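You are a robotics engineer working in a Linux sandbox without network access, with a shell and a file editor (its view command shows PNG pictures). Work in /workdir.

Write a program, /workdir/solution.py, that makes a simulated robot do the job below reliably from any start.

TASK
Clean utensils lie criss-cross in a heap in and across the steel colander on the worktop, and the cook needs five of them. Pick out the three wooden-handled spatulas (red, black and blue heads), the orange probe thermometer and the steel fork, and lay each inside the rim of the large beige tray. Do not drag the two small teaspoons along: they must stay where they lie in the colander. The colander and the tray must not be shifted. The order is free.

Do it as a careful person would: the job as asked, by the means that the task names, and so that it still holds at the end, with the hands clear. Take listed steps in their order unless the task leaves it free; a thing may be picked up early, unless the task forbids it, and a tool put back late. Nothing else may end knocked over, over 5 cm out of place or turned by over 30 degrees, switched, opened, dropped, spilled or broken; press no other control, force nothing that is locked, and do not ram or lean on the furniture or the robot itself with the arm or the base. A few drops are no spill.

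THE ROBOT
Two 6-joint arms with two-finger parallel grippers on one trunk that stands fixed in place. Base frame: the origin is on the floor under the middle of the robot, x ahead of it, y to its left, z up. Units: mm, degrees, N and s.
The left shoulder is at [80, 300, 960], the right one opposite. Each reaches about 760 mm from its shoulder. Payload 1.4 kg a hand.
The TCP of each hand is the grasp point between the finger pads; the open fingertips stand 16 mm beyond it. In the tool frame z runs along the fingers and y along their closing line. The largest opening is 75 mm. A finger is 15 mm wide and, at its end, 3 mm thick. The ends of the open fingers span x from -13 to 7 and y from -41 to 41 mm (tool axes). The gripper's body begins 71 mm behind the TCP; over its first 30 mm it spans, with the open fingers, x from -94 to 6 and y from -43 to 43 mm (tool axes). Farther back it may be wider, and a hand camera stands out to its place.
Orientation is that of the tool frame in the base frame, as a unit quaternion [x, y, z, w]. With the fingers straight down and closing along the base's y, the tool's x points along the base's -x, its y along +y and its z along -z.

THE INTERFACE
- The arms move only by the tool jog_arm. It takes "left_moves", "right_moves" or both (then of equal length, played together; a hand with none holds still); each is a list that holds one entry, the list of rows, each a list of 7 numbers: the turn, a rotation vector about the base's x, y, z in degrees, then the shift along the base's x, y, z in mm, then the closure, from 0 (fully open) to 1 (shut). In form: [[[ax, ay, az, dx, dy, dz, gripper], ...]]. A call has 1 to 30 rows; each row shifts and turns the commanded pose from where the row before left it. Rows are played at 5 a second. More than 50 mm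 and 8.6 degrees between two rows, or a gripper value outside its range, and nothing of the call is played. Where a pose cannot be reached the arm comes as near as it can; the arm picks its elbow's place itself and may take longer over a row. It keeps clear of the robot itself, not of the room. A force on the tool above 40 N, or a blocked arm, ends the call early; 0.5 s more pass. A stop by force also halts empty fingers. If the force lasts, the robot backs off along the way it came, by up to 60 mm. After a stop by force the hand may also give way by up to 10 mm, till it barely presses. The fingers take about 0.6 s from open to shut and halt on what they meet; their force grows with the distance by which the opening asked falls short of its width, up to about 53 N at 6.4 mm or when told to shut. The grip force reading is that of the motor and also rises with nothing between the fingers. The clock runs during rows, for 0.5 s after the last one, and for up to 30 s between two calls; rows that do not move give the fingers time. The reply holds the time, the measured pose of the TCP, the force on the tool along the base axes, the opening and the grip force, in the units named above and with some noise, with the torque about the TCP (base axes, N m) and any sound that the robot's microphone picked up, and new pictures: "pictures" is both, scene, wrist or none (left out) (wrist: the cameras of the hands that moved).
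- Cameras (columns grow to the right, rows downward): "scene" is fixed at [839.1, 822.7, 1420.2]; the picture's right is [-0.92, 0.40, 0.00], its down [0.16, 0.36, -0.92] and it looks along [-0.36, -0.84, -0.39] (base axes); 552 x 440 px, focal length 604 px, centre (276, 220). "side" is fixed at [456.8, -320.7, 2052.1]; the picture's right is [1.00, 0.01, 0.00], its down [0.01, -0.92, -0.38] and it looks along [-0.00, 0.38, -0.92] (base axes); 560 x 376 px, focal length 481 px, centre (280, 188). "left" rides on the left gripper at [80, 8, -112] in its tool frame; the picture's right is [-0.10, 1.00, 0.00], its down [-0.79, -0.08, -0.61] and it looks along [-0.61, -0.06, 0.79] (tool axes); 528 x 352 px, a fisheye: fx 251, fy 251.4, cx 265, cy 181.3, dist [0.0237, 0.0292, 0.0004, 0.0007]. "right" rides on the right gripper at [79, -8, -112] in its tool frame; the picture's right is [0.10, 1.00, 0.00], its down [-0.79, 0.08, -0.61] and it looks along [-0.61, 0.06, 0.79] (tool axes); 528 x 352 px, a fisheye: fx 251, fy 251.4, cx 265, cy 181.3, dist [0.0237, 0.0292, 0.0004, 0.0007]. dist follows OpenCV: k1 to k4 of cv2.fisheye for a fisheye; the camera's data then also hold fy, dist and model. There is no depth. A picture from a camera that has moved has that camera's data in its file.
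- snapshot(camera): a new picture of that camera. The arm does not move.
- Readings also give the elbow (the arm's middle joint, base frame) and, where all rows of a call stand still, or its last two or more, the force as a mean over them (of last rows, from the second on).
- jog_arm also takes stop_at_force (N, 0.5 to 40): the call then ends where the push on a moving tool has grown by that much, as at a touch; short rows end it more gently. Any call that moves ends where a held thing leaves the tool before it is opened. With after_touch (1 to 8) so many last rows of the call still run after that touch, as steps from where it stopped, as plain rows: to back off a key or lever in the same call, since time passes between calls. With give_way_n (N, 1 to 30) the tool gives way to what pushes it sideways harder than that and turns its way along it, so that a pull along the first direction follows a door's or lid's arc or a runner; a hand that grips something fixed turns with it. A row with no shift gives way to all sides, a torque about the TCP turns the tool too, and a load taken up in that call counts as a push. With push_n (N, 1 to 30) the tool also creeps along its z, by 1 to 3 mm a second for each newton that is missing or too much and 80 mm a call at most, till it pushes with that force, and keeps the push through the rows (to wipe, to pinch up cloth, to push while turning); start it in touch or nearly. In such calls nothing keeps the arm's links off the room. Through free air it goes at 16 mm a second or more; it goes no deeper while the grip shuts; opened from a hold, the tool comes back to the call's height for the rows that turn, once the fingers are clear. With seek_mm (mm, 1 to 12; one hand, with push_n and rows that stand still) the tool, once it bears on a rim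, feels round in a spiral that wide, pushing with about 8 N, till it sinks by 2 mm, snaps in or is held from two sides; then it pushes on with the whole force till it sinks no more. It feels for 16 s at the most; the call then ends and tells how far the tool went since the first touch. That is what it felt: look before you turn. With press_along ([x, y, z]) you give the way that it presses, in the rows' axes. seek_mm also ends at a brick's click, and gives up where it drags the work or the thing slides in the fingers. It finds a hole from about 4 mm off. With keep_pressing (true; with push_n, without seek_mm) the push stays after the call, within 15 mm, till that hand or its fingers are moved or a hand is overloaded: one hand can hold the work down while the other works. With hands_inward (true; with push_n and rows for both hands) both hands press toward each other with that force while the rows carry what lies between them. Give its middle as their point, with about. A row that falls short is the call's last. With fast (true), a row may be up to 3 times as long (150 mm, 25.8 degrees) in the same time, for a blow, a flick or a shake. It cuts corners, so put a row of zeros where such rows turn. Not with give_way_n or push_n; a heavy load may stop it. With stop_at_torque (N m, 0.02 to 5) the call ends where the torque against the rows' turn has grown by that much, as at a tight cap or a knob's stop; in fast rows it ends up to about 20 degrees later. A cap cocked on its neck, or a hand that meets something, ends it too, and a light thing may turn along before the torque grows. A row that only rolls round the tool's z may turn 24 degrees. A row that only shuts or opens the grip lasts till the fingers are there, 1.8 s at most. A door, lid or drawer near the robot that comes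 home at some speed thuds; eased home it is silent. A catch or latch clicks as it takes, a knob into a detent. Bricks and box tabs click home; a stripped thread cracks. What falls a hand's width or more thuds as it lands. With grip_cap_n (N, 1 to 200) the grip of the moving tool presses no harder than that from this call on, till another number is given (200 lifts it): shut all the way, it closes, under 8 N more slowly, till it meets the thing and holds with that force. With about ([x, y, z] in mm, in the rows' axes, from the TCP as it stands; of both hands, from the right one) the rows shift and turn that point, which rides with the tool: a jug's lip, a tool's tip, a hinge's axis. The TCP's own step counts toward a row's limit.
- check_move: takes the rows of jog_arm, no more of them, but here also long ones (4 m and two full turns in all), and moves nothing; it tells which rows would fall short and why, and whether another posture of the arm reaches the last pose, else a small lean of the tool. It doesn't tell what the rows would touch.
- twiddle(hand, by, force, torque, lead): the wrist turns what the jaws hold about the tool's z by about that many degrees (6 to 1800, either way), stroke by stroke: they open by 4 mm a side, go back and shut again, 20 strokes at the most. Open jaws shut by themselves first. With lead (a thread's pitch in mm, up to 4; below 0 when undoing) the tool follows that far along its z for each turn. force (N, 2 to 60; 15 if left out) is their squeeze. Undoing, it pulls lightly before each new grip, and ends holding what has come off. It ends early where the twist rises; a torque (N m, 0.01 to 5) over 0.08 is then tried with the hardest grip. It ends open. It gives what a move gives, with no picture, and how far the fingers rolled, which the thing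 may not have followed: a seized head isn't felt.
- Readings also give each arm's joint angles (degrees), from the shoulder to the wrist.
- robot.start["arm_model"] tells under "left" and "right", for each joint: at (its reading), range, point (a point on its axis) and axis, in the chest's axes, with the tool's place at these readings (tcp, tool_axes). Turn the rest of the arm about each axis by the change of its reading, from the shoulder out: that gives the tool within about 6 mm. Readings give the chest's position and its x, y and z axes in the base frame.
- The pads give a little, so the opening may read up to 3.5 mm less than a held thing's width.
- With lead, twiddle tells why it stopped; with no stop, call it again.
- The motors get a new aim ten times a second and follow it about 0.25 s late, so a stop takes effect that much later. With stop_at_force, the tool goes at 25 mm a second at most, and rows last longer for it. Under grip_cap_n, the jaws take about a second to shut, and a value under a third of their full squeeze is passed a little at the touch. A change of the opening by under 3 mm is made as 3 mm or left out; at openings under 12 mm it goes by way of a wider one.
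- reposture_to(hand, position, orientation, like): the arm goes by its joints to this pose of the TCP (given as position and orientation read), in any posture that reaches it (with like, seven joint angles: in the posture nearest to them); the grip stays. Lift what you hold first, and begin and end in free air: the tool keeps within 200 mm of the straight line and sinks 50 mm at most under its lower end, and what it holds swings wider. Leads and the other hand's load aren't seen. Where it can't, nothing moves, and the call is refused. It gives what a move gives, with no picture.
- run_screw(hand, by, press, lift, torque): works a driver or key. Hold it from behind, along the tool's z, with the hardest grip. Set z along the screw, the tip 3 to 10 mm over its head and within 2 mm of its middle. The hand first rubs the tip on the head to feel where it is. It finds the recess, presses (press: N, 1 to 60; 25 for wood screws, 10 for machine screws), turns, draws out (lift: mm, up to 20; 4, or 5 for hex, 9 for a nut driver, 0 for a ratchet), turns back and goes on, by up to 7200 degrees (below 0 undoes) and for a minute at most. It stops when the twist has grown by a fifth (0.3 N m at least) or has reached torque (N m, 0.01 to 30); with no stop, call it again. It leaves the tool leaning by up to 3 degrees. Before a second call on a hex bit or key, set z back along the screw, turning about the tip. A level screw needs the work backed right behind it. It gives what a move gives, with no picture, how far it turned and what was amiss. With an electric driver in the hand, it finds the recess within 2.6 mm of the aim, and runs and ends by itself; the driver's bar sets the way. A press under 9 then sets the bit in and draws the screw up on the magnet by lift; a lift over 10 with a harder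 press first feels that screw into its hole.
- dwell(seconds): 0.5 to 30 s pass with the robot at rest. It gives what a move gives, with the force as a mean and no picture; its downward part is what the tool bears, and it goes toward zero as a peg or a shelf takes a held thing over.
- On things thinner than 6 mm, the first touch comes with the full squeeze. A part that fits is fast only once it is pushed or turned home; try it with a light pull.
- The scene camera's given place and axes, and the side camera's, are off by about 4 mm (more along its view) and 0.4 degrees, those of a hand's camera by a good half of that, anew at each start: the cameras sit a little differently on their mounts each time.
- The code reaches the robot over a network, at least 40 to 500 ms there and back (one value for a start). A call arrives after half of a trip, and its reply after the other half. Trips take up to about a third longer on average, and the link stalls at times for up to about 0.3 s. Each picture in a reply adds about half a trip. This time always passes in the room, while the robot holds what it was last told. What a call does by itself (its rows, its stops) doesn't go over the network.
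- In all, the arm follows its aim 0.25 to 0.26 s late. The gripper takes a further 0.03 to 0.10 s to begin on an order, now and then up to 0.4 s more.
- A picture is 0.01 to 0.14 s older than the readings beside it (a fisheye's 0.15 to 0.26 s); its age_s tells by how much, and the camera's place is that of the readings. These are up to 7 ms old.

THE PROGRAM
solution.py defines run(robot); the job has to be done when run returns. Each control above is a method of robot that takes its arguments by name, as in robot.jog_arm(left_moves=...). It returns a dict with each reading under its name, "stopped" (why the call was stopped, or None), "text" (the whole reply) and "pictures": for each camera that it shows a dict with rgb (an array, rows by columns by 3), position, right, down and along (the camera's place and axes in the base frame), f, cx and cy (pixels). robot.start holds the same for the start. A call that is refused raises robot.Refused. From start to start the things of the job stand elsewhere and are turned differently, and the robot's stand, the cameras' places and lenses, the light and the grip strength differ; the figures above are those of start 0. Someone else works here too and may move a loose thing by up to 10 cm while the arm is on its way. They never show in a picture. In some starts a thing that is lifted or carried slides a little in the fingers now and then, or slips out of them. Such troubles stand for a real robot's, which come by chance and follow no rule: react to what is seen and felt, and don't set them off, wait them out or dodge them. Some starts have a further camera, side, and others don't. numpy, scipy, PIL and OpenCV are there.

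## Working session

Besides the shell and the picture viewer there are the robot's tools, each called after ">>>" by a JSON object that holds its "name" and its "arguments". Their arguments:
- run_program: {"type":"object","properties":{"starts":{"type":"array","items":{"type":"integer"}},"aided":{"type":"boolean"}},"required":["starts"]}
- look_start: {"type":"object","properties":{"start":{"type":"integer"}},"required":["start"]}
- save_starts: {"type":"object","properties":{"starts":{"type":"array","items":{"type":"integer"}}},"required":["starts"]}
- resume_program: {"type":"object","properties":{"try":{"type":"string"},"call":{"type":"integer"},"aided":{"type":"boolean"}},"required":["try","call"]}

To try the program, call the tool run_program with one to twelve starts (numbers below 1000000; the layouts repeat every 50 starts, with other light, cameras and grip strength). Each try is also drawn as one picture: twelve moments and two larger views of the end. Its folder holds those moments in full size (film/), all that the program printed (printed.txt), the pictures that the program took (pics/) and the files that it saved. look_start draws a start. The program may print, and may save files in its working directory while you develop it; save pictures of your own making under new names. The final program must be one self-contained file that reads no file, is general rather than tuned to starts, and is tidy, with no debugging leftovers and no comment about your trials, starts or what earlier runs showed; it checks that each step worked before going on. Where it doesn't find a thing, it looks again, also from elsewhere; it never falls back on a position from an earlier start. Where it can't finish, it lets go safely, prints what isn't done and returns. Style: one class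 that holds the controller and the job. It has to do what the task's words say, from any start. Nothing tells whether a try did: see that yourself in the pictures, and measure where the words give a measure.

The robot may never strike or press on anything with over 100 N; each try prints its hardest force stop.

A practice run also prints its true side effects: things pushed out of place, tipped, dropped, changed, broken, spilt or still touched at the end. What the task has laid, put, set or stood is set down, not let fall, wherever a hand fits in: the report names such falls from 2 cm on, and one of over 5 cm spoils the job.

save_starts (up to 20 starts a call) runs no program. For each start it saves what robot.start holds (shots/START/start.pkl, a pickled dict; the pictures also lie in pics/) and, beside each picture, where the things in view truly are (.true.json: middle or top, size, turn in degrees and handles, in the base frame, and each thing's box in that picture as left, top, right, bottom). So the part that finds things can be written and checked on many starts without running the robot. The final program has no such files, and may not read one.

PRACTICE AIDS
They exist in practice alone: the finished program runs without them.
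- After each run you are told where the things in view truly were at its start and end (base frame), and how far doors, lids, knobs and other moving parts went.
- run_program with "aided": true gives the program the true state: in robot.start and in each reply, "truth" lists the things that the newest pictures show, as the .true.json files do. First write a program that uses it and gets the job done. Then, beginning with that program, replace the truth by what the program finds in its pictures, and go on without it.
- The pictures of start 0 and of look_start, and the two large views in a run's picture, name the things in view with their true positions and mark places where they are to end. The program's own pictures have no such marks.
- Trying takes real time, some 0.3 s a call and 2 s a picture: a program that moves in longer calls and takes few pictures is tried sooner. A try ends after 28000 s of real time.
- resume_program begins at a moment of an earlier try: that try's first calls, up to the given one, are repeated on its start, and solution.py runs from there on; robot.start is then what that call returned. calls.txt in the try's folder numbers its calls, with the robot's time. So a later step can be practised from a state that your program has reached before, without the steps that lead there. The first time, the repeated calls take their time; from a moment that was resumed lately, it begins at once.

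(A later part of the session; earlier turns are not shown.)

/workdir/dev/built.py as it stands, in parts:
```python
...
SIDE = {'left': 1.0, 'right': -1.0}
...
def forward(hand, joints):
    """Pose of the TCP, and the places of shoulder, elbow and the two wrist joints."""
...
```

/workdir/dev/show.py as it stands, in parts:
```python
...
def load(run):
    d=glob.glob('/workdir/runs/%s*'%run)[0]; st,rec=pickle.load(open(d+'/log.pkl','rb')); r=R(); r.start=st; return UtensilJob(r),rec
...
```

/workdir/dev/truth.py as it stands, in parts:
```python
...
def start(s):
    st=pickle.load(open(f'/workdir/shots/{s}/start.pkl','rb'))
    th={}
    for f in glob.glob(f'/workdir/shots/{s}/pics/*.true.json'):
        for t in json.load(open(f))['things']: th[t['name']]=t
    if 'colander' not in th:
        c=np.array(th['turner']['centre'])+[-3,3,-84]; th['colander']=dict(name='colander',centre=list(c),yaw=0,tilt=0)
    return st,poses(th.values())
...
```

```bash
cd /workdir/dev; cat src/f_job.py; cat devtail.py mk.py brief.py show.py ed.py lib.py
```

```text
    # The job.

    def park(self, hand):
        self.travel(hand, PARKED)

    def view_from(self, hand, target, reach, before=()):
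        self.park(OTHER[hand])
        self.travel(hand, self.vantage(hand, target, reach, before))
        if self.closure[hand]:
            self.set_gap(hand, FULL_GAP)
        return self.look([hand])

    def nearest_hand(self, point):
        return min(SIDE, key=lambda hand: np.linalg.norm(point - ARM_ROOT[hand]))

    def raise_arms(self):
        """Draws both hands straight up from where they start, tipping the fingers outward, and parks them."""
        for hand in SIDE:
            start, way = self.tool(hand), np.linspace(0, 1, 6)[1:]
            poses = shift(z=way * (WORKTOP + HEAP_HEIGHT - start[2, 3])) @ start @ turn('y', -45 * way)
            self.follow(hand, np.vstack([self.solve(hand, poses)[0], PARKED]), 26)
        return True

    def survey(self):
        """Calibrates both arms on the heap and finds the things."""
        views, heap = self.look(self.fixed), None
        saved = self.errors, self.covariance
        for x, y in ((560, 120), (560, -120), (480, 380), (480, -380), (680, 0)):
            spot = np.array([x, y, WORKTOP + 100]) if heap is None else heap
            for hand in SIDE:
                views += self.view_from(hand, spot, 380, views[len(self.fixed):])
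                self.errors, self.covariance = saved[0], saved[1].copy()
                places = self.register(views)
                spot = heap = np.mean(list(places.values()), 0) if len(places) > 1 else heap
                spot = np.array([x, -y, WORKTOP + 100]) if heap is None else heap
            if heap is not None and len(views) >= len(self.fixed) + 4:
                self.digest(views, [RED, BLUE, BLACK, COLANDER, TRAY])
                if COLANDER in self.pose and TRAY in self.pose:
                    return
                self.pose = {}
        raise RuntimeError('the colander and the tray were not found')

    def inspect(self, spot, count=1, wanted=(COLANDER, TRAY), reach=300):
        hand, views, self.spot = self.nearest_hand(spot), [], spot
        for _ in range(count):
            views += self.view_from(hand, spot, reach, views)
        return self.digest(views + self.look(self.fixed), wanted)

    def in_tray(self, name):
        if name not in self.pose or TRAY not in self.pose:
            return False
        spheres = moved(invert(self.pose[TRAY]) @ self.pose[name], utensil_spheres(name))
        return (beyond_outline(SHAPES[TRAY][0], spheres) + spheres[:, 3]).max() < -6 and spheres[:, 2].max() < 45

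    def burden(self, name):
        """How many utensils lie over this one."""
        rising = moved(shift(z=np.arange(8, 100, 4)) @ self.pose[name], utensil_spheres(name))
        return sum((distance(other, apply(invert(self.pose[other]), rising[..., :3])) < 0).any()
                   for other in UTENSILS if other != name and other in self.pose)

    def take(self, name, plan):
        """Closes a hand on a utensil, with two looks on the way in. The fork is too thin to show from there."""
        hand, planned = plan.hand, self.pose[name]
        self.set_gap(hand, opening(plan.width))
        self.travel(hand, self.solve(hand, self.eased(hand, backed_off(planned @ plan.entry, APPROACH)))[0])
        for way in (APPROACH, APPROACH / 2.2):
            self.settle(hand, backed_off(self.pose[name] @ plan.entry, way), 2.5, 2)
            seen = self.digest(self.look([hand] + self.fixed))
            if seen[COLANDER if name == FORK else name] is False or separation(name, self.pose[name], planned) > 15:
                raise RuntimeError('the %s is not where it was' % name)
        self.settle(hand, backed_off(self.pose[name] @ plan.entry, APPROACH / 2.6), 2, 2)
        if self.settle(hand, self.pose[name] @ plan.entry, 1.5, 6) > 6:
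            raise RuntimeError('the fingers did not get to the %s' % name)
        self.set_gap(hand, 0)
        if self.gap(hand) < EMPTY_GAP:
            raise RuntimeError('the fingers missed the %s' % name)
        self.held = SimpleNamespace(hand=hand, name=name, hold=plan.hold, width=plan.width)

    def pick(self, name):
        plan = self.plan_pick(name)
        if plan is None:
            raise RuntimeError('no grasp reaches the %s' % name)
        self.park(OTHER[plan.hand])
        self.take(name, plan)
        self.glide(plan.hand, shift(z=LIFT) @ self.tool(plan.hand), 5)
        self.loosen([other for other in UTENSILS if other in self.pose and not self.in_tray(other)], 4)
        self.check_hold()

    def check_hold(self):
        """Finds out how the utensil sits in the fingers. A narrow gap means that it has rolled onto its edge."""
        held, gap = self.held, self.gap(self.held.hand)
        if gap < EMPTY_GAP:
            raise RuntimeError('the %s has slipped out' % held.name)
        if gap < min(2 * SHAPES[held.name][0].z1 + 3, 0.6 * held.width):
            held.hold = turn('x', np.copysign(90, roll_of(held.hold)) - roll_of(held.hold)) @ held.hold
        held.width = gap + 1
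        self.digest(self.look([held.hand] + self.fixed), [held.name, TRAY])

    def let_go(self, hand, width):
        self.set_gap(hand, release_gap(width))
        self.glide(hand, backed_off(self.tool(hand), APPROACH))

    def hand_over(self, plan):
        giver = self.held
        self.travel(giver.hand, plan.meeting)
        self.check_hold()
        self.take(giver.name, plan)
        self.let_go(giver.hand, giver.width + 9)
        self.park(giver.hand)
        self.check_hold()

    def lay(self, place):
        """Lowers the held utensil till its lower end meets the floor, swings it down about that end, and lets go."""
        held = self.held
        tips = apply(invert(held.hold @ pivoted(np.linspace(0, place.pivot, 2 + abs(place.pivot) // 8))), place.tip[None])[:, 0]
        poses = place.pose @ frame(tips[-1] - tips)
        self.settle(held.hand, shift(z=14) @ poses[0], 2)
        if place.pivot:
            self.settle(held.hand, shift(z=6) @ poses[0], 2, 2)
            self.set_gap(held.hand, 0, LIGHT)
            self.follow(held.hand, self.solve(held.hand, shift(z=8) @ poses)[0], 8)
            self.settle(held.hand, shift(z=8) @ place.pose, 2, 2)
        self.settle(held.hand, place.pose, 1.5, 2)
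        self.held = None
        self.assume(held.name, place.slot @ shift(z=-SHAPES[held.name][0].z0), np.r_[6, 4, 2, 0.05, 0.02, 0.04])
        self.let_go(held.hand, held.width)

    def deliver(self):
        """Brings the held utensil over the tray, by way of the other hand if that is better, and lays it down."""
        swaps, looked = 0, False
        for _ in range(8):
            held = self.held
            place = self.placement(held.hand, held.name, held.width, held.hold[None], np.zeros(1))
            if swaps < 2 and (place is None or place.cost > HANDOVER_COST + 3):
                swap = self.plan_handover(held.hand, held.name, held.hold, held.width)
                if swap and (place is None or swap.cost < place.cost - 2 * looked):
                    self.hand_over(swap)
                    swaps, looked = swaps + 1, False
                    continue
            if place is None:
                continue
            hover = self.solve(held.hand, place.hover)[0]
            near = looked and np.abs((hover - self.joints(held.hand)) * JOINT_WEIGHTS).max() < 20
            self.travel(held.hand, hover)
            if near:
                return self.lay(place)
            self.check_hold()
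            looked = True
        self.set_aside()

    def set_aside(self):
        """Puts the held utensil down as well as it goes, so that it can be taken anew."""
        held = self.held
        self.travel(held.hand, self.refuge())
        self.held = None
        self.assume(held.name, self.tool(held.hand) @ invert(held.hold))
        self.let_go(held.hand, held.width)

    def choose(self):
        """The utensil to go for next: a spatula that is unaccounted for, else one that nothing lies on."""
        def rank(name):
            hidden = 0.5 if name in (THERMOMETER, FORK) else -1
            return (self.burden(name) if name in self.pose else hidden) + self.failures[name] // 3, UTENSILS.index(name)
        return min(self.left_over(), key=rank)

    def find(self, name):
        """Takes a fresh look at a utensil: where it was last known, else in and round the colander and the tray."""
        colander, tray = self.pose[COLANDER][:3, 3] - [0, 0, 40], self.pose[TRAY][:3, 3]
        spots = [colander, tray, (colander + tray) / 2] + [colander + offset for offset in ((0, 200, -80), (-180, 0, -80), (180, 0, -80))]
        if name in self.pose and np.linalg.norm(self.pose[name][:3, 3] - colander) > BOWL_RADIUS:
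            spots.insert(0, self.pose[name][:3, 3])
        count = {THERMOMETER: 2, FORK: 3}.get(name, 1 if name in self.pose and not self.failures[name] else 2)
        for spot in spots:
            if name == THERMOMETER:
                self.pose.pop(name, None)
            wanted = set(UTENSILS[:4] + (name, COLANDER, TRAY))
            if self.inspect(spot, count, wanted, 230 if name == FORK else 280)[name]:
                return
            count = max(count, 2)
        self.pose.pop(name, None)
        raise RuntimeError('the %s was not found' % name)

    def recover(self):
        """Gets the hands clear after a step that did not work, keeping hold of what they still carry."""
        if self.held and self.gap(self.held.hand) < EMPTY_GAP:
            below = self.tool(self.held.hand) @ invert(self.held.hold)
            below[2, 3] = WORKTOP + 20
            self.assume(self.held.name, below)
            self.held = None
        for hand in SIDE:
            if not self.held or self.held.hand != hand:
                if self.closure[hand] == 1:
                    self.set_gap(hand, opening(self.gap(hand)))
                if self.room(hand, self.joints(hand)) < MARGIN - 5:
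                    self.glide(hand, backed_off(self.tool(hand), APPROACH / 1.5))

    def left_over(self):
        return [name for name in UTENSILS if not self.in_tray(name)]

    def step(self):
        """Moves one more utensil, or looks over the tray once all seem to be there. Tells whether they are."""
        if TRAY not in self.pose:
            self.survey()
            self.inspect(self.pose[TRAY][:3, 3])
        if not self.held:
            if not self.left_over():
                seen = self.inspect(self.pose[TRAY][:3, 3], 2, SHAPES)
                for name in UTENSILS:
                    if seen[name] is False:
                        self.find(name)
                return not self.left_over()
            self.target = self.choose()
            self.find(self.target)
            if self.in_tray(self.target) or self.choose() != self.target:
                return False
            self.pick(self.target)
        self.deliver()
        if not self.inspect(self.pose[TRAY][:3, 3], wanted=[self.target, TRAY])[self.target]:
            self.find(self.target)
        return False

    def withdraw(self):
        """Lets go of what is still held and parks both arms."""
        if self.held:
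            self.set_aside()
        for hand in SIDE:
            self.park(hand)
        return True

    def persist(self, action, attempts):
        """Repeats an action till it reports success, getting the hands clear after each setback."""
        clear = True
        for _ in range(attempts):
            try:
                if not clear:
                    clear = True
                    self.recover()
                if action():
                    return
            except (RuntimeError, self.robot.Refused) as setback:
                print('Setback:', setback)
                clear = False
                if self.target:
                    self.failures[self.target] += 1

    def work(self):
        self.persist(self.raise_arms, 3)
        self.persist(self.step, ATTEMPTS)
        self.persist(self.withdraw, 4)
        print('Not on the tray: ' + ', '.join(self.left_over()) if self.left_over() else 'All five utensils lie on the tray.')


import pickle, time, traceback
_N={'silicone spatula':RED,'turner':BLACK,'dough scraper':BLUE,'probe thermometer':THERMOMETER,'fork':FORK,'colander':COLANDER,'serving tray':TRAY}
np.set_printoptions(precision=1,suppress=True,linewidth=220)
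def _hd(h):
    z=h[:3,2]; return 'u%.0f lean%.0f roll%.0f skew%.0f off%s'%(h[0,3]+PAD_DEPTH*z[0],np.degrees(np.arcsin(z[0])),np.degrees(np.arcsin(h[2,1])),np.degrees(np.arcsin(h[0,1])),(h[:3,3]+PAD_DEPTH*z)[1:])
class Dev(UtensilJob):
    def __init__(s,robot):
        s.f=open('log.txt','w'); s.rec=[]; s.moves=[]; s.t0=time.time(); s.truth={}; s.ncall=0
        outer=s
        class R:
            start=robot.start
            def __getattr__(r,k):
                if k=='Refused': return robot.Refused
                def call(**a):
                    x=getattr(robot,k)(**a); outer.ncall+=1
                    for t in x.get('truth') or []: outer.truth[_N.get(t['name'],t['name'])]=t
                    return x
                return call
        super().__init__(R())
    def L(s,*a): print('[%d %.0f]'%(s.ncall,time.time()-s.t0),*a,file=s.f,flush=True)
    def jog(s,hand,steps,**o):
        try: super().jog(hand,steps,**o)
        finally:
            t=s.state['text']; F=np.array(s.state[hand+'_contact_force'])
            if s.state['stopped'] or 'short' in t or 'sound' in t or np.linalg.norm(F)>17: s.L('  JOG',hand,s.state['stopped'],F,[l for l in t.split('\n') if not l.startswith(('left_','right_','chest','time'))][:4])
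    def persist(s,action,n):
        def spy():
            try: return action()
            except Exception as t: s.L('TROUBLE',s.target,str(t)[:150]); raise
        super().persist(spy,n)
    def set_aside(s): s.L('SET ASIDE'); super().set_aside()
    def follow(s,hand,corners,pace):
        q=s.joints(hand)
        try: super().follow(hand,corners,pace)
        finally: s.moves.append((s.ncall,hand,q,np.array(corners)[-1],s.joints(hand),pace,s.state['stopped'],'short' in s.state['text'],bool(s.held)))
    def set_gap(s,hand,gap,*a):
        super().set_gap(hand,gap,*a); s.L('  gap',hand,gap,'->',s.gap(hand),s.state[hand+'_gripper_force'])
    def settle(s,hand,pose,*a,**k):
        n=s.ncall; r=super().settle(hand,pose,*a,**k); m=twist_between(s.tool(hand),s.eased(hand,pose)); s.L('  settle',s.ncall-n,m[:3],np.degrees(m[3:]),'F',s.state[hand+'_contact_force']); return r
    def locate(s,name,views,expected,wanted):
        old=s.judge(name,views,expected[name]) if name in expected else None; before=s.pose.get(name)
        r=super().locate(name,views,expected,wanted); now=s.pose.get(name)
        s.txt+=' %s%s%s%s'%(name[:3],'%.2f/%.1f'%(old.quality,old.shown) if old else '','' if now is before else ('LOST' if now is None else '>NEW%.2f(%s)'%(s.judge(name,views,now).quality,'' if before is None else round(separation(name,now,before)))),'' if r else ('?' if r is None else '!!'))
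        return r
    def digest(s,views,wanted=()):
        s.txt=''; rec=dict(call=s.ncall,views=[(v.camera,v.lens,v.state) for v in views],wanted=list(wanted),errors=s.errors,pose=dict(s.pose),cov=s.covariance.copy(),held=s.held and dict(vars(s.held)),state=s.nopic(),truth=dict(s.truth))
        r=super().digest(views,wanted); rec.update(post=dict(errors=s.errors,pose=dict(s.pose),covariance=s.covariance.copy(),held=s.held and SimpleNamespace(**vars(s.held)),closure=dict(s.closure),lead=dict(s.lead),target=s.target,failures=dict(s.failures),spot=s.spot),after=dict(s.pose),poses=[v.pose for v in views]); s.rec.append(rec)
        s.L('D%d'%(len(s.rec)-1),''.join(v.camera[0] for v in views),s.txt,s.terr(),'| '+_hd(s.held.hold) if s.held else '')
        return r
    def terr(s):
        n=s.target; t=s.truth.get(n)
        if not t or n not in s.pose or COLANDER not in s.truth or s.in_tray(n): return ''
        P=s.pose[n]; off=s.pose[COLANDER][:3,3]-[0,0,62]-s.truth[COLANDER]['centre']; d=P[:3,:3].T@(P[:3,3]-off-t['centre'])
        return '{%.0f %.0f %.0f y%.0f t%.0f/%.0f}'%(*d,(np.degrees(np.arctan2(P[1,0],P[0,0]))-t['yaw']+180)%360-180,np.degrees(np.arccos(P[2,2])),t['tilt'])
    def nopic(s): return {k:v for k,v in s.state.items() if k not in('pictures','text','truth')}
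    def make_view(s,c,p):
        v=super().make_view(c,p); v.state=s.nopic(); return v
    def take(s,name,plan):
        s.L('TAKE',name,plan.hand,'w',plan.width,'cost %.1f'%plan.cost,_hd(plan.entry)); super().take(name,plan)
    def lay(s,p):
        sl=invert(s.pose[TRAY])@p.slot; s.L('LAY cost %.1f piv %d'%(p.cost,p.pivot),np.array(p.dbg),sl[:3,3],'%.0f'%np.degrees(np.arctan2(sl[1,0],sl[0,0]))); super().lay(p)
def run(robot):
    if RESUME:
        import base64
        S=pickle.loads(base64.b64decode(RESUME)); robot.start['pictures']=S.pop('pictures'); st=dict(robot.start); robot.start.update(S.pop('state'))
    j=Dev(robot)
    try:
        if RESUME:
            vars(j).update(S); j.state=robot.dwell(seconds=.5); j.raise_arms=lambda:True; experiment(j)
        else: j.work()
        if EXTRA:
            keep=j.pose.pop(FORK,None); j.inspect(j.pose[COLANDER][:3,3]-[0,0,40],3,[FORK],230)
            if keep is not None: j.pose[FORK]=keep
    except Exception: j.L(traceback.format_exc()); print(traceback.format_exc()[-80:])
    j.L('END',{n:(p[:3,3].round(),j.in_tray(n) if n in UTENSILS else '') for n,p in j.pose.items()})
    pickle.dump((robot.start,j.rec),open('log.pkl','wb')); pickle.dump(j.moves,open('moves.pkl','wb'))
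# mk.py [run digest exp.py]
from lib import *
import base64
R=''; X='def experiment(j): j.work()\n'
if len(sys.argv)>1:
    st,recs=pickle.load(open(glob.glob('/workdir/runs/%s*/log.pkl'%sys.argv[1])[0],'rb')); k=int(sys.argv[2]); r=recs[k]
    S=r.get('post') or dict(errors=recs[k+1]['errors'],pose=r['after'],covariance=r['cov'],held=r['held'] and SimpleNamespace(**r['held']))
    if 'post' not in r and r['held']: S.update(closure={h:float(h==r['held']['hand']) for h in SIDE},target=r['held']['name'])
    S['pictures']={c:{k:v for k,v in p.items() if k!='rgb'} for c,p in st['pictures'].items()}; S['state']={k:v for k,v in st.items() if 'joint' in k}
    R=base64.b64encode(pickle.dumps(S)).decode(); print('resume at call',r['call'])
    if len(sys.argv)>3: X=open(sys.argv[3]).read()
open('/workdir/solution.py','w').write(SRC+'\nRESUME=%r\nEXTRA=False\n'%R+X+open('/workdir/dev/devtail.py').read())
import sys,re,glob
for a in sys.argv[1:]:
  for d in sorted(glob.glob('/workdir/runs/%s*'%a)):
    print('==',d.split('/')[-1]); last=None
    for l in open(d+'/log.txt'):
        l=l.rstrip()
        if 'settle' in l or ('gap' in l and ' 0 ->' not in l and 'TROUBLE' not in l): continue
        if re.match(r'\[\d+ \d+\] D',l):
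            l=re.sub(r' (red|blu|bla|the|col|tra|for)(0\.[4-9]\d|1\.\d\d)/[\d.]+(?= |$)','',l); l=re.sub(r' \w\w\w-?[\d.]+/[\d.]+\?','',l)
            if not re.search(r'NEW|!!|/[\d.]+ ',l) and '|' not in l: continue
        l=re.sub(r'^\[(\d+) \d+\]',r'\1',l); l=re.sub(r' +',' ',l).replace(' spatula','')
        if 'END' in l: l='END '+' '.join(re.findall(r'True|False',l))
        print(l[:190])
# show.py run d0 d1 ... : overlays (after) for the views of those digests
from lib import *
class R: pass
def load(run):
    d=glob.glob('/workdir/runs/%s*'%run)[0]; st,rec=pickle.load(open(d+'/log.pkl','rb')); r=R(); r.start=st; return UtensilJob(r),rec
def setup(j,rec):
    j.errors,j.pose,j.covariance=rec['errors'],dict(rec['pose']),rec['cov'].copy(); j.held=rec['held'] and SimpleNamespace(**rec['held']); vs=[]
    for c,l,s in rec['views']: j.state=s; vs.append(j.make_view(c,l))
    j.state=rec['state']; return vs
if __name__=='__main__':
    j,recs=load(sys.argv[1]); ims=[]
    for a in sys.argv[2:]:
        pre=a.startswith('p'); a=a.lstrip('p'); k,_,w=a.partition(':'); rec=recs[int(k)]; vs=setup(j,rec)
        for i,(v,P) in enumerate(zip(vs,rec['poses'])):
            if w and str(i) not in w: continue
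            if not pre: v.pose=P
            im=draw(j,v,1.2,rec['pose'] if pre else rec['after']); cv2.putText(im,'%s%s %s'%('p'*pre,k,v.camera),(5,20),0,.6,(0,255,255),2); ims.append(im)
    cv2.imwrite('v.png',tile(ims,min(len(ims),2 if len(ims)<5 else 3)))
def sub(p,*pairs):
    p=p if p.endswith('.py') else __import__('glob').glob('/workdir/dev/src/%s_*.py'%p)[0]
    s=open(p).read()
    for a,b in pairs:
        assert s.count(a)==1,(p,s.count(a),a); s=s.replace(a,b)
    open(p,'w').write(s)
def between(p,a,b,new):
    p=p if p.endswith('.py') else __import__('glob').glob('/workdir/dev/src/%s_*.py'%p)[0]
    s=open(p).read(); i=s.index(a); k=s.index(b,i) if b else len(s)
    open(p,'w').write(s[:i]+new+s[k:])
import sys,time,pickle,glob,os; sys.path.insert(0,'/workdir/dev')
import truth
SRC=''.join(open(f).read() for f in sorted(glob.glob('/workdir/dev/src/*.py')))
open('/workdir/dev/built.py','w').write(SRC)
from built import *
np.set_printoptions(precision=2,suppress=True,linewidth=200)
NM={'red':RED,'blue':BLUE,'black':BLACK,'thermometer':THERMOMETER,'fork':FORK,'colander':COLANDER,'tray':TRAY}
def world(o):
    P={NM[k]:frame(p,R) for k,(p,R) in o.items()}
    if COLANDER in P: P[COLANDER]=P[COLANDER]@shift(z=62)
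    if TRAY in P: P[TRAY]=P[TRAY]@shift(z=-11)
    return P
def err(a,b,name=None):
    if name==COLANDER: return np.linalg.norm(a[:3,3]-b[:3,3])
    e=np.array([[-120.,0,0],[120,0,0]]); d=np.linalg.norm(apply(a,e)-apply(b,e),axis=1).max()
    return min(d,np.linalg.norm(apply(a,e)-apply(b,-e),axis=1).max()) if name==TRAY else d
def draw(j,v,z=1.5,poses=None,dots=1):
    im=cv2.resize((255*(v.lens['rgb'][...,::-1]/255)**.75*(.6+.4*v.free[...,None])).astype(np.uint8),None,fx=z,fy=z,interpolation=cv2.INTER_CUBIC)
    for n,P in (j.pose if poses is None else poses).items():
        for part in template(n,7):
            W,px,_=j.contour(v,part,P)
            for u in px[np.abs(px).max(1)<3000]: cv2.circle(im,tuple(np.round((u*z-.5)*8).astype(int)),6*dots,(0,255,0) if n!=FORK else (255,0,255),-1,cv2.LINE_AA,3)
    return im
def tile(ims,nc):
    h=max(i.shape[0] for i in ims); w=max(i.shape[1] for i in ims)
    ims=[cv2.copyMakeBorder(i,0,h-i.shape[0],0,w-i.shape[1],0) for i in ims]; ims+=[ims[0]*0]*(-len(ims)%nc)
    return np.vstack([np.hstack(ims[i:i+nc]) for i in range(0,len(ims),nc)])
```

```bash
cd /workdir/dev; cat truth.py | head -40; python - <<'E'
from lib import *
for el,sh,pitch,q4 in ((100,5,85,90),(70,22,65,75),(50,32,50,90),(38,38,50,110),(30,42,45,90)):
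    q=np.array([-14.,sh,el,90+pitch-sh-el,q4,0])
    for h in SIDE: print(h,forward(h,q)[0][:3,3])
import json
for t in json.load(open(glob.glob('/workdir/shots/40/pics/*side.true.json')[0])): print(t if isinstance(t,str) else (t['name'],t.get('centre'),t.get('size')))
E
```

```text
import json,glob,pickle
import numpy as np
from scipy.spatial.transform import Rotation as Rot
NAMES={'silicone spatula':'red','turner':'black','dough scraper':'blue','probe thermometer':'thermometer','fork':'fork','colander':'colander','serving tray':'tray'}
def start(s):
    st=pickle.load(open(f'/workdir/shots/{s}/start.pkl','rb'))
    th={}
    for f in glob.glob(f'/workdir/shots/{s}/pics/*.true.json'):
        for t in json.load(open(f))['things']: th[t['name']]=t
    if 'colander' not in th:
        c=np.array(th['turner']['centre'])+[-3,3,-84]; th['colander']=dict(name='colander',centre=list(c),yaw=0,tilt=0)
    return st,poses(th.values())
def poses(things):
    out={}
    for t in things:
        n=NAMES.get(t['name'])
        if not n: continue
        pitch={'red':t['tilt'],'black':0.9,'blue':2.9,'thermometer':0.5 if t['tilt']<10 else -t['tilt'],'fork':-t['tilt']}.get(n,0)
        if t['tilt']==0: pitch=0
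        out[n]=(np.array(t['centre'],float),Rot.from_euler('ZY',[t['yaw'],pitch],degrees=True).as_matrix())
    return out
left [324.17 365.87 974.32]
right [ 324.17 -365.87  974.32]
left [ 482.87  361.07 1024.93]
right [ 482.87 -361.07 1024.93]
left [ 559.59  424.56 1065.02]
right [ 559.59 -424.56 1065.02]
left [ 550.81  480.99 1080.82]
right [ 550.81 -480.99 1080.82]
left [ 593.56  433.03 1087.91]
right [ 593.56 -433.03 1087.91]
time_s
things
```

```bash
cd /workdir/dev; python - <<'E'
import truth,numpy as np
for s in (40,):
    st,p=truth.start(s); print({k:v[0].round() for k,v in p.items()})
E
tail -5 /workdir/solution.py | head -3
```

```text
{'red': array([ 526.,  112., 1075.]), 'tray': array([ 605., -238.,  924.]), 'black': array([ 532.,  106., 1065.]), 'blue': array([ 528.,  105., 1054.]), 'thermometer': array([ 559.,  125., 1010.]), 'fork': array([513., 129., 995.]), 'colander': array([528., 110., 986.])}
                        j.via(h,[backed_off(P,22 if name=='C3' else 12),P])
                j.state=robot.dwell(seconds=.7); j.trace.append(j.tool(h))
                log.append((h,ci,name,n,twist_between(j.eased(h,P),np.array(j.trace))))
```

>>> {"name": "run_program", "arguments": {"starts": [190], "aided": true}}

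```text
start 190: the program ran to its end; ended at 1323 s after 975 calls; force stops 0; side effects: none; picture: runs/014_start190/film.png
truly, at the start (base frame, mm): silicone spatula middle [526.0, 112.0, 1075.0], turned 39.0 degrees; serving tray middle [605.0, -238.0, 924.0], turned 0.0 degrees; turner middle [532.0, 106.0, 1065.0], turned 130.0 degrees; dough scraper middle [528.0, 105.0, 1054.0], turned 80.0 degrees; probe thermometer middle [559.0, 125.0, 1010.0], turned 36.0 degrees; fork middle [513.0, 129.0, 995.0], turned 143.0 degrees; dishwasher power button middle [482.0, -416.0, 771.0], slid to -0.0 (shut 0.0, open 2.0); dishwasher program dial middle [473.0, -475.0, 777.0], turned to 0.0 degrees (shut 0.0, open 240.0); granite board middle [569.0, 178.0, 916.0], turned 0.0 degrees; washing machine start button middle [539.0, -156.0, 760.0], slid to -0.0 (shut 0.0, open 2.0); colander middle [528.0, 110.0, 986.0], turned 0.0 degrees; teaspoon middle [531.0, 111.0, 951.0], turned 20.0 degrees; washing machine program dial middle [531.0, 102.0, 776.0], turned to -0.0 degrees (shut 0.0, open 315.0); washing machine soap drawer middle [622.0, 280.0, 770.0], slid to 0.0 (shut 0.0, open 200.0); teaspoon middle [619.0, 110.0, 929.0], turned 110.0 degrees; washing machine power button middle [539.0, -51.0, 760.0], slid to -0.0 (shut 0.0, open 2.0)
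truly, at the end (base frame, mm): silicone spatula middle [526.0, 112.0, 1075.0], turned 39.0 degrees; serving tray middle [605.0, -238.0, 924.0], turned 0.0 degrees; turner middle [532.0, 106.0, 1065.0], turned 130.0 degrees; dough scraper middle [528.0, 105.0, 1054.0], turned 80.0 degrees; probe thermometer middle [559.0, 125.0, 1010.0], turned 36.0 degrees; fork middle [513.0, 129.0, 995.0], turned 143.0 degrees
truly, parts that move: dishwasher power button slides from 0 (shut) to 2 (open) mm: -0 at the start, -0 to -0 on the way, -0 at the end; dishwasher program dial turns from 0 (shut) to 240 (open) degrees: 0 at the start, 0 to 0 on the way, 0 at the end; washing machine start button slides from 0 (shut) to 2 (open) mm: -0 at the start, -0 to -0 on the way, -0 at the end; washing machine program dial turns from 0 (shut) to 315 (open) degrees: -0 at the start, -0 to -0 on the way, -0 at the end; washing machine soap drawer slides from 0 (shut) to 200 (open) mm: 0 at the start, 0 to 0 on the way, 0 at the end; washing machine power button slides from 0 (shut) to 2 (open) mm: -0 at the start, -0 to -0 on the way, -0 at the end
```

```bash
cd /workdir/dev; cat > an3.py <<'E'
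import pickle,numpy as np,sys,glob
np.set_printoptions(precision=1,suppress=True,linewidth=200)
log=pickle.load(open(glob.glob('/workdir/runs/%s*/e2.pkl'%sys.argv[1])[0],'rb'))
names=sorted({l[2] for l in log})
for name in names:
    rows=[]
    for ci in sorted({l[1] for l in log}):
        L=[l for l in log if l[2]==name and l[1]==ci]
        fin=[np.linalg.norm(l[4][-1,:3]) for l in L]; ang=[np.degrees(np.linalg.norm(l[4][-1,3:])) for l in L]
        low=[l[4][:,2].min() for l in L]; first=[np.linalg.norm(l[4][min(l[3],len(l[4])-1),:3]) for l in L]
        print(name,ci,'final',np.array(fin),'ang',np.array(ang),'low',np.array(low),'first',np.array(first),'calls',[len(l[4]) for l in L])
E
python an3.py 014
```

```text
C0 0 final [1.3 1.4 1.5 1.9] ang [0.1 0.2 0.2 0.5] low [ 0.7  1.2 -2.3 -1.8] first [1.2 1.4 2.1 1.3] calls [5, 5, 9, 5]
C0 1 final [1.3 0.8 0.3 0.4] ang [0.3 0.2 0.2 0.3] low [-1.5 -2.3 -2.6 -1.4] first [2.2 2.5 2.8 1.6] calls [7, 5, 11, 7]
C0 2 final [0.5 3.1 0.8 2. ] ang [0.4 0.3 0.3 0.4] low [-4.5 -3.3 -1.1 -3.9] first [5.8 2.5 1.8 2.1] calls [8, 11, 7, 12]
C0 3 final [1.5 1.7 1.6 3.2] ang [0.  0.1 0.5 0.7] low [ 1.2 -7.8 -1.3 -4.7] first [2.7 3.1 1.2 2.7] calls [7, 9, 7, 11]
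C0 4 final [0.3 1.  6.5 1.4] ang [0.1 0.3 0.7 0.1] low [-5.7  0.9 -9.  -4.8] first [4.3 1.  2.1 3. ] calls [10, 6, 11, 11]
C1 0 final [1.6 1.5 1.3 1.2] ang [0.5 0.3 0.4 0.2] low [-1.5 -0.9  1.1 -1.2] first [1.2 1.2 1.3 1.7] calls [4, 4, 7, 7]
C1 1 final [1.6 1.1 1.5 0.3] ang [0.6 0.3 0.2 0.1] low [-3.6 -0.2 -2.8 -1.8] first [4.  1.8 2.8 3.1] calls [7, 8, 10, 9]
C1 2 final [1.  1.5 1.5 0.8] ang [0.3 0.2 0.5 0.4] low [-0.5 -3.6 -1.5 -0.2] first [1.  2.8 2.1 0.8] calls [8, 10, 10, 8]
C1 3 final [0.9 1.1 1.4 1.1] ang [0.2 0.3 0.4 0.1] low [-10.   -5.4  -3.   -3.8] first [10.3  4.4  3.2  3.8] calls [7, 13, 9, 11]
C1 4 final [1.9 0.  0.9 6.1] ang [0.4 0.3 0.1 0.7] low [-2.9  0.  -3.4 -7.6] first [2.7 0.7 1.9 1.4] calls [13, 8, 10, 12]
C2 0 final [1.3 1.  0.6 0.9] ang [0.6 0.4 0.4 0.2] low [-0.6 -1.  -2.8  0. ] first [0.8 1.8 2.9 0.7] calls [7, 8, 11, 7]
C2 1 final [0.9 1.4 0.7 1. ] ang [0.5 0.3 0.3 0.3] low [-0.1  1.2  0.4 -0.9] first [1.  1.4 0.7 1.3] calls [7, 7, 7, 7]
C2 2 final [1.1 0.9 1.  2.8] ang [0.2 0.1 0.5 0.1] low [-0.3 -4.6 -2.9 -7.2] first [4.4 5.1 3.6 3.4] calls [8, 10, 9, 11]
C2 3 final [1.1 7.7 0.9 1.3] ang [0.4 0.8 0.1 0.3] low [-3.3 -5.4 -0.6 -1.3] first [1.8 5.2 0.9 1.6] calls [10, 11, 7, 8]
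C2 4 final [1.5 1.3 4.5 1.5] ang [0.1 0.2 0.5 0.2] low [ -0.4  -0.1  -7.3 -14.7] first [2.9 1.7 1.9 5.2] calls [9, 8, 11, 11]
C3 0 final [1.1 1.3 1.6 0.7] ang [0.1 0.1 0.5 0.2] low [-1.1 -0.9  0.1  0. ] first [1.1 0.7 1.6 0.7] calls [7, 7, 10, 7]
C3 1 final [1.1 0.7 4.6 1.2] ang [0.5 0.3 0.3 0.2] low [ 0.4 -0.1 -6.4 -0.5] first [1.1 0.7 3.9 2.8] calls [7, 7, 11, 10]
C3 2 final [1.7 1.3 1.4 3.9] ang [0.3 0.1 0.  0.2] low [-1.8 -7.6  0.6 -6.8] first [6.5 3.7 4.1 2.3] calls [9, 11, 10, 11]
C3 3 final [1.7 1.1 0.8 6.8] ang [0.2 0.2 0.2 0.7] low [-7.7 -3.  -1.2 -6.4] first [7.8 3.1 1.8 1.8] calls [11, 11, 10, 11]
C3 4 final [1.1 1.1 1.4 5.4] ang [0.3 0.2 0.2 0.3] low [-6.   1.  -5.5 -8.8] first [6.  1.1 5.6 8.9] calls [9, 7, 9, 11]
C4 0 final [1.  0.9 0.4 1.1] ang [0.3 0.4 0.2 0.3] low [-0.6 -0.5 -0.2 -0.1] first [1.6 0.8 0.5 1.1] calls [8, 7, 7, 7]
C4 1 final [1.5 1.9 1.4 1. ] ang [0.2 0.2 0.1 0.3] low [-1.9 -1.3 -1.  -1.8] first [2.7 1.9 2.1 2.9] calls [11, 11, 8, 10]
C4 2 final [0.4 1.7 0.7 1.4] ang [0.1 0.1 0.1 0.2] low [-5.5 -2.   0.6 -4.9] first [5.6 1.6 0.7 2.6] calls [8, 11, 7, 11]
C4 3 final [0.5 1.3 0.7 1. ] ang [0.2 0.3 0.4 0.2] low [-0.3 -1.2 -4.5 -0.3] first [0.5 4.3 1.7 1. ] calls [7, 8, 11, 7]
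C4 4 final [1.2 0.8 0.8 1.2] ang [0.2 0.5 0.2 0.3] low [-1.8  0.  -6.8 -0.6] first [1.8 0.8 6.8 1.2] calls [10, 7, 9, 7]
```

```bash
cd /workdir/dev; cat > an4.py <<'E'
import pickle,numpy as np,sys,glob
np.set_printoptions(precision=1,suppress=True,linewidth=200)
log=pickle.load(open(glob.glob('/workdir/runs/%s*/e2.pkl'%sys.argv[1])[0],'rb'))
for l in log:
    if l[2] in sys.argv[2:] and l[1]>=2: print(l[2],l[0][0],l[1],' '.join('(%.0f %.0f %.0f)'%tuple(t[:3]) for t in l[4]))
E
python an4.py 014 C4 C3
```

```text
C3 l 2 (-14 -1 44) (-9 -0 21) (-7 -1 19) (-5 -2 11) (-2 -1 8) (0 -1 6) (0 -1 -2) (1 -0 0) (1 -1 -0)
C3 l 2 (-15 -1 41) (-11 -2 20) (-6 -1 21) (-5 -1 18) (-3 0 5) (-2 -0 3) (2 0 -1) (1 -1 -8) (-1 -1 0) (0 -1 1) (-0 -1 1)
C4 l 2 (-13 -1 41) (-11 -2 29) (-8 -0 19) (-4 -3 16) (-2 0 3) (1 -1 -5) (-0 -0 1) (-0 -0 0)
C4 l 2 (-14 -1 42) (-12 -3 30) (-8 -2 18) (-5 -1 11) (0 -0 1) (0 1 1) (0 0 -2) (-1 -0 3) (1 -0 -1) (-0 -1 1) (-1 -1 1)
C3 l 3 (-7 -22 34) (-9 -14 33) (-5 -6 18) (-2 -4 10) (-0 -2 4) (1 -0 -8) (1 0 3) (-3 -0 6) (1 -0 -8) (0 1 -2) (0 1 -2)
C3 l 3 (-10 -20 38) (-4 -16 24) (-2 -11 17) (-3 -2 12) (-2 -1 5) (1 -1 -3) (-1 -0 2) (-2 -0 1) (2 1 -3) (-1 -0 0) (-1 -0 0)
C4 l 3 (-8 -18 38) (-8 -11 32) (-6 -9 22) (-3 -4 2) (-1 -2 3) (-0 0 -0) (-0 0 -0)
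C4 l 3 (-10 -21 31) (-3 -13 27) (-5 -10 17) (-2 -2 7) (-1 -3 5) (-1 -1 4) (0 -1 -1) (0 -1 -1)
C3 l 4 (-16 -9 45) (-12 -5 31) (-7 -2 20) (-1 -1 6) (-1 -0 5) (0 1 -6) (-2 -1 6) (1 0 1) (1 0 1)
C3 l 4 (-16 -1 41) (-13 -3 35) (-5 -2 16) (-3 -0 7) (-2 -0 2) (-0 0 1) (-0 0 1)
C4 l 4 (-14 -7 42) (-10 -5 29) (-6 -2 17) (-6 -2 15) (-1 -0 4) (-0 1 -1) (-2 0 3) (1 0 -2) (1 -1 -0) (1 -1 -0)
C4 l 4 (-12 0 41) (-13 -2 24) (-6 -1 24) (-3 0 6) (-4 -1 4) (1 0 0) (1 0 0)
C3 r 2 (-14 7 43) (-11 5 28) (-8 3 17) (-4 2 13) (-1 0 4) (-2 -0 4) (-1 -1 1) (-0 -1 1) (1 -1 1) (1 -1 1)
C3 r 2 (-15 6 40) (-11 2 22) (-7 0 18) (-4 -1 13) (-1 1 9) (-0 0 -2) (-1 1 -3) (0 -0 6) (0 -1 -7) (-0 0 4) (-0 0 4)
C4 r 2 (-13 6 37) (-13 3 35) (-9 1 22) (-3 2 8) (-1 -0 3) (-0 -0 1) (-0 -0 1)
C4 r 2 (-17 6 42) (-11 1 30) (-7 2 14) (-5 1 15) (-1 1 6) (1 -0 2) (-1 -1 -5) (-0 1 6) (-0 -1 -1) (0 0 1) (0 0 1)
C3 r 3 (-9 15 42) (-7 11 28) (-4 7 14) (-1 2 2) (-2 2 6) (-0 1 -1) (0 0 2) (-1 -1 -1) (0 -1 0) (0 -1 0)
C3 r 3 (-11 16 33) (-7 13 30) (-4 6 20) (0 3 1) (1 3 2) (-1 0 -1) (-2 -1 7) (1 -1 1) (-1 1 -2) (1 2 -6) (1 2 -6)
C4 r 3 (-8 14 39) (-7 13 29) (-7 8 16) (-4 5 14) (1 1 -1) (1 1 1) (-2 -0 0) (0 0 2) (1 -0 -4) (-1 0 -0) (-1 0 -0)
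C4 r 3 (-10 16 40) (-6 9 25) (-2 6 14) (-3 5 13) (-1 2 3) (-1 0 -0) (-1 0 -0)
C3 r 4 (-16 2 44) (-11 2 26) (-8 2 22) (-3 0 6) (-2 1 5) (1 1 -6) (-1 1 6) (1 -1 1) (1 -1 0)
C3 r 4 (-18 8 54) (-10 4 27) (-7 3 11) (-3 1 21) (-1 1 -1) (1 0 -9) (-3 1 8) (1 -0 2) (1 -1 -5) (-2 1 5) (-2 1 5)
C4 r 4 (-14 -0 39) (-11 3 30) (-8 2 24) (-5 2 5) (-1 1 10) (-0 -0 -7) (-1 -0 5) (-0 1 0) (-0 1 0)
C4 r 4 (-15 8 41) (-10 6 23) (-6 2 26) (-5 1 2) (-2 0 7) (-1 -0 -1) (-1 -0 -1)
```

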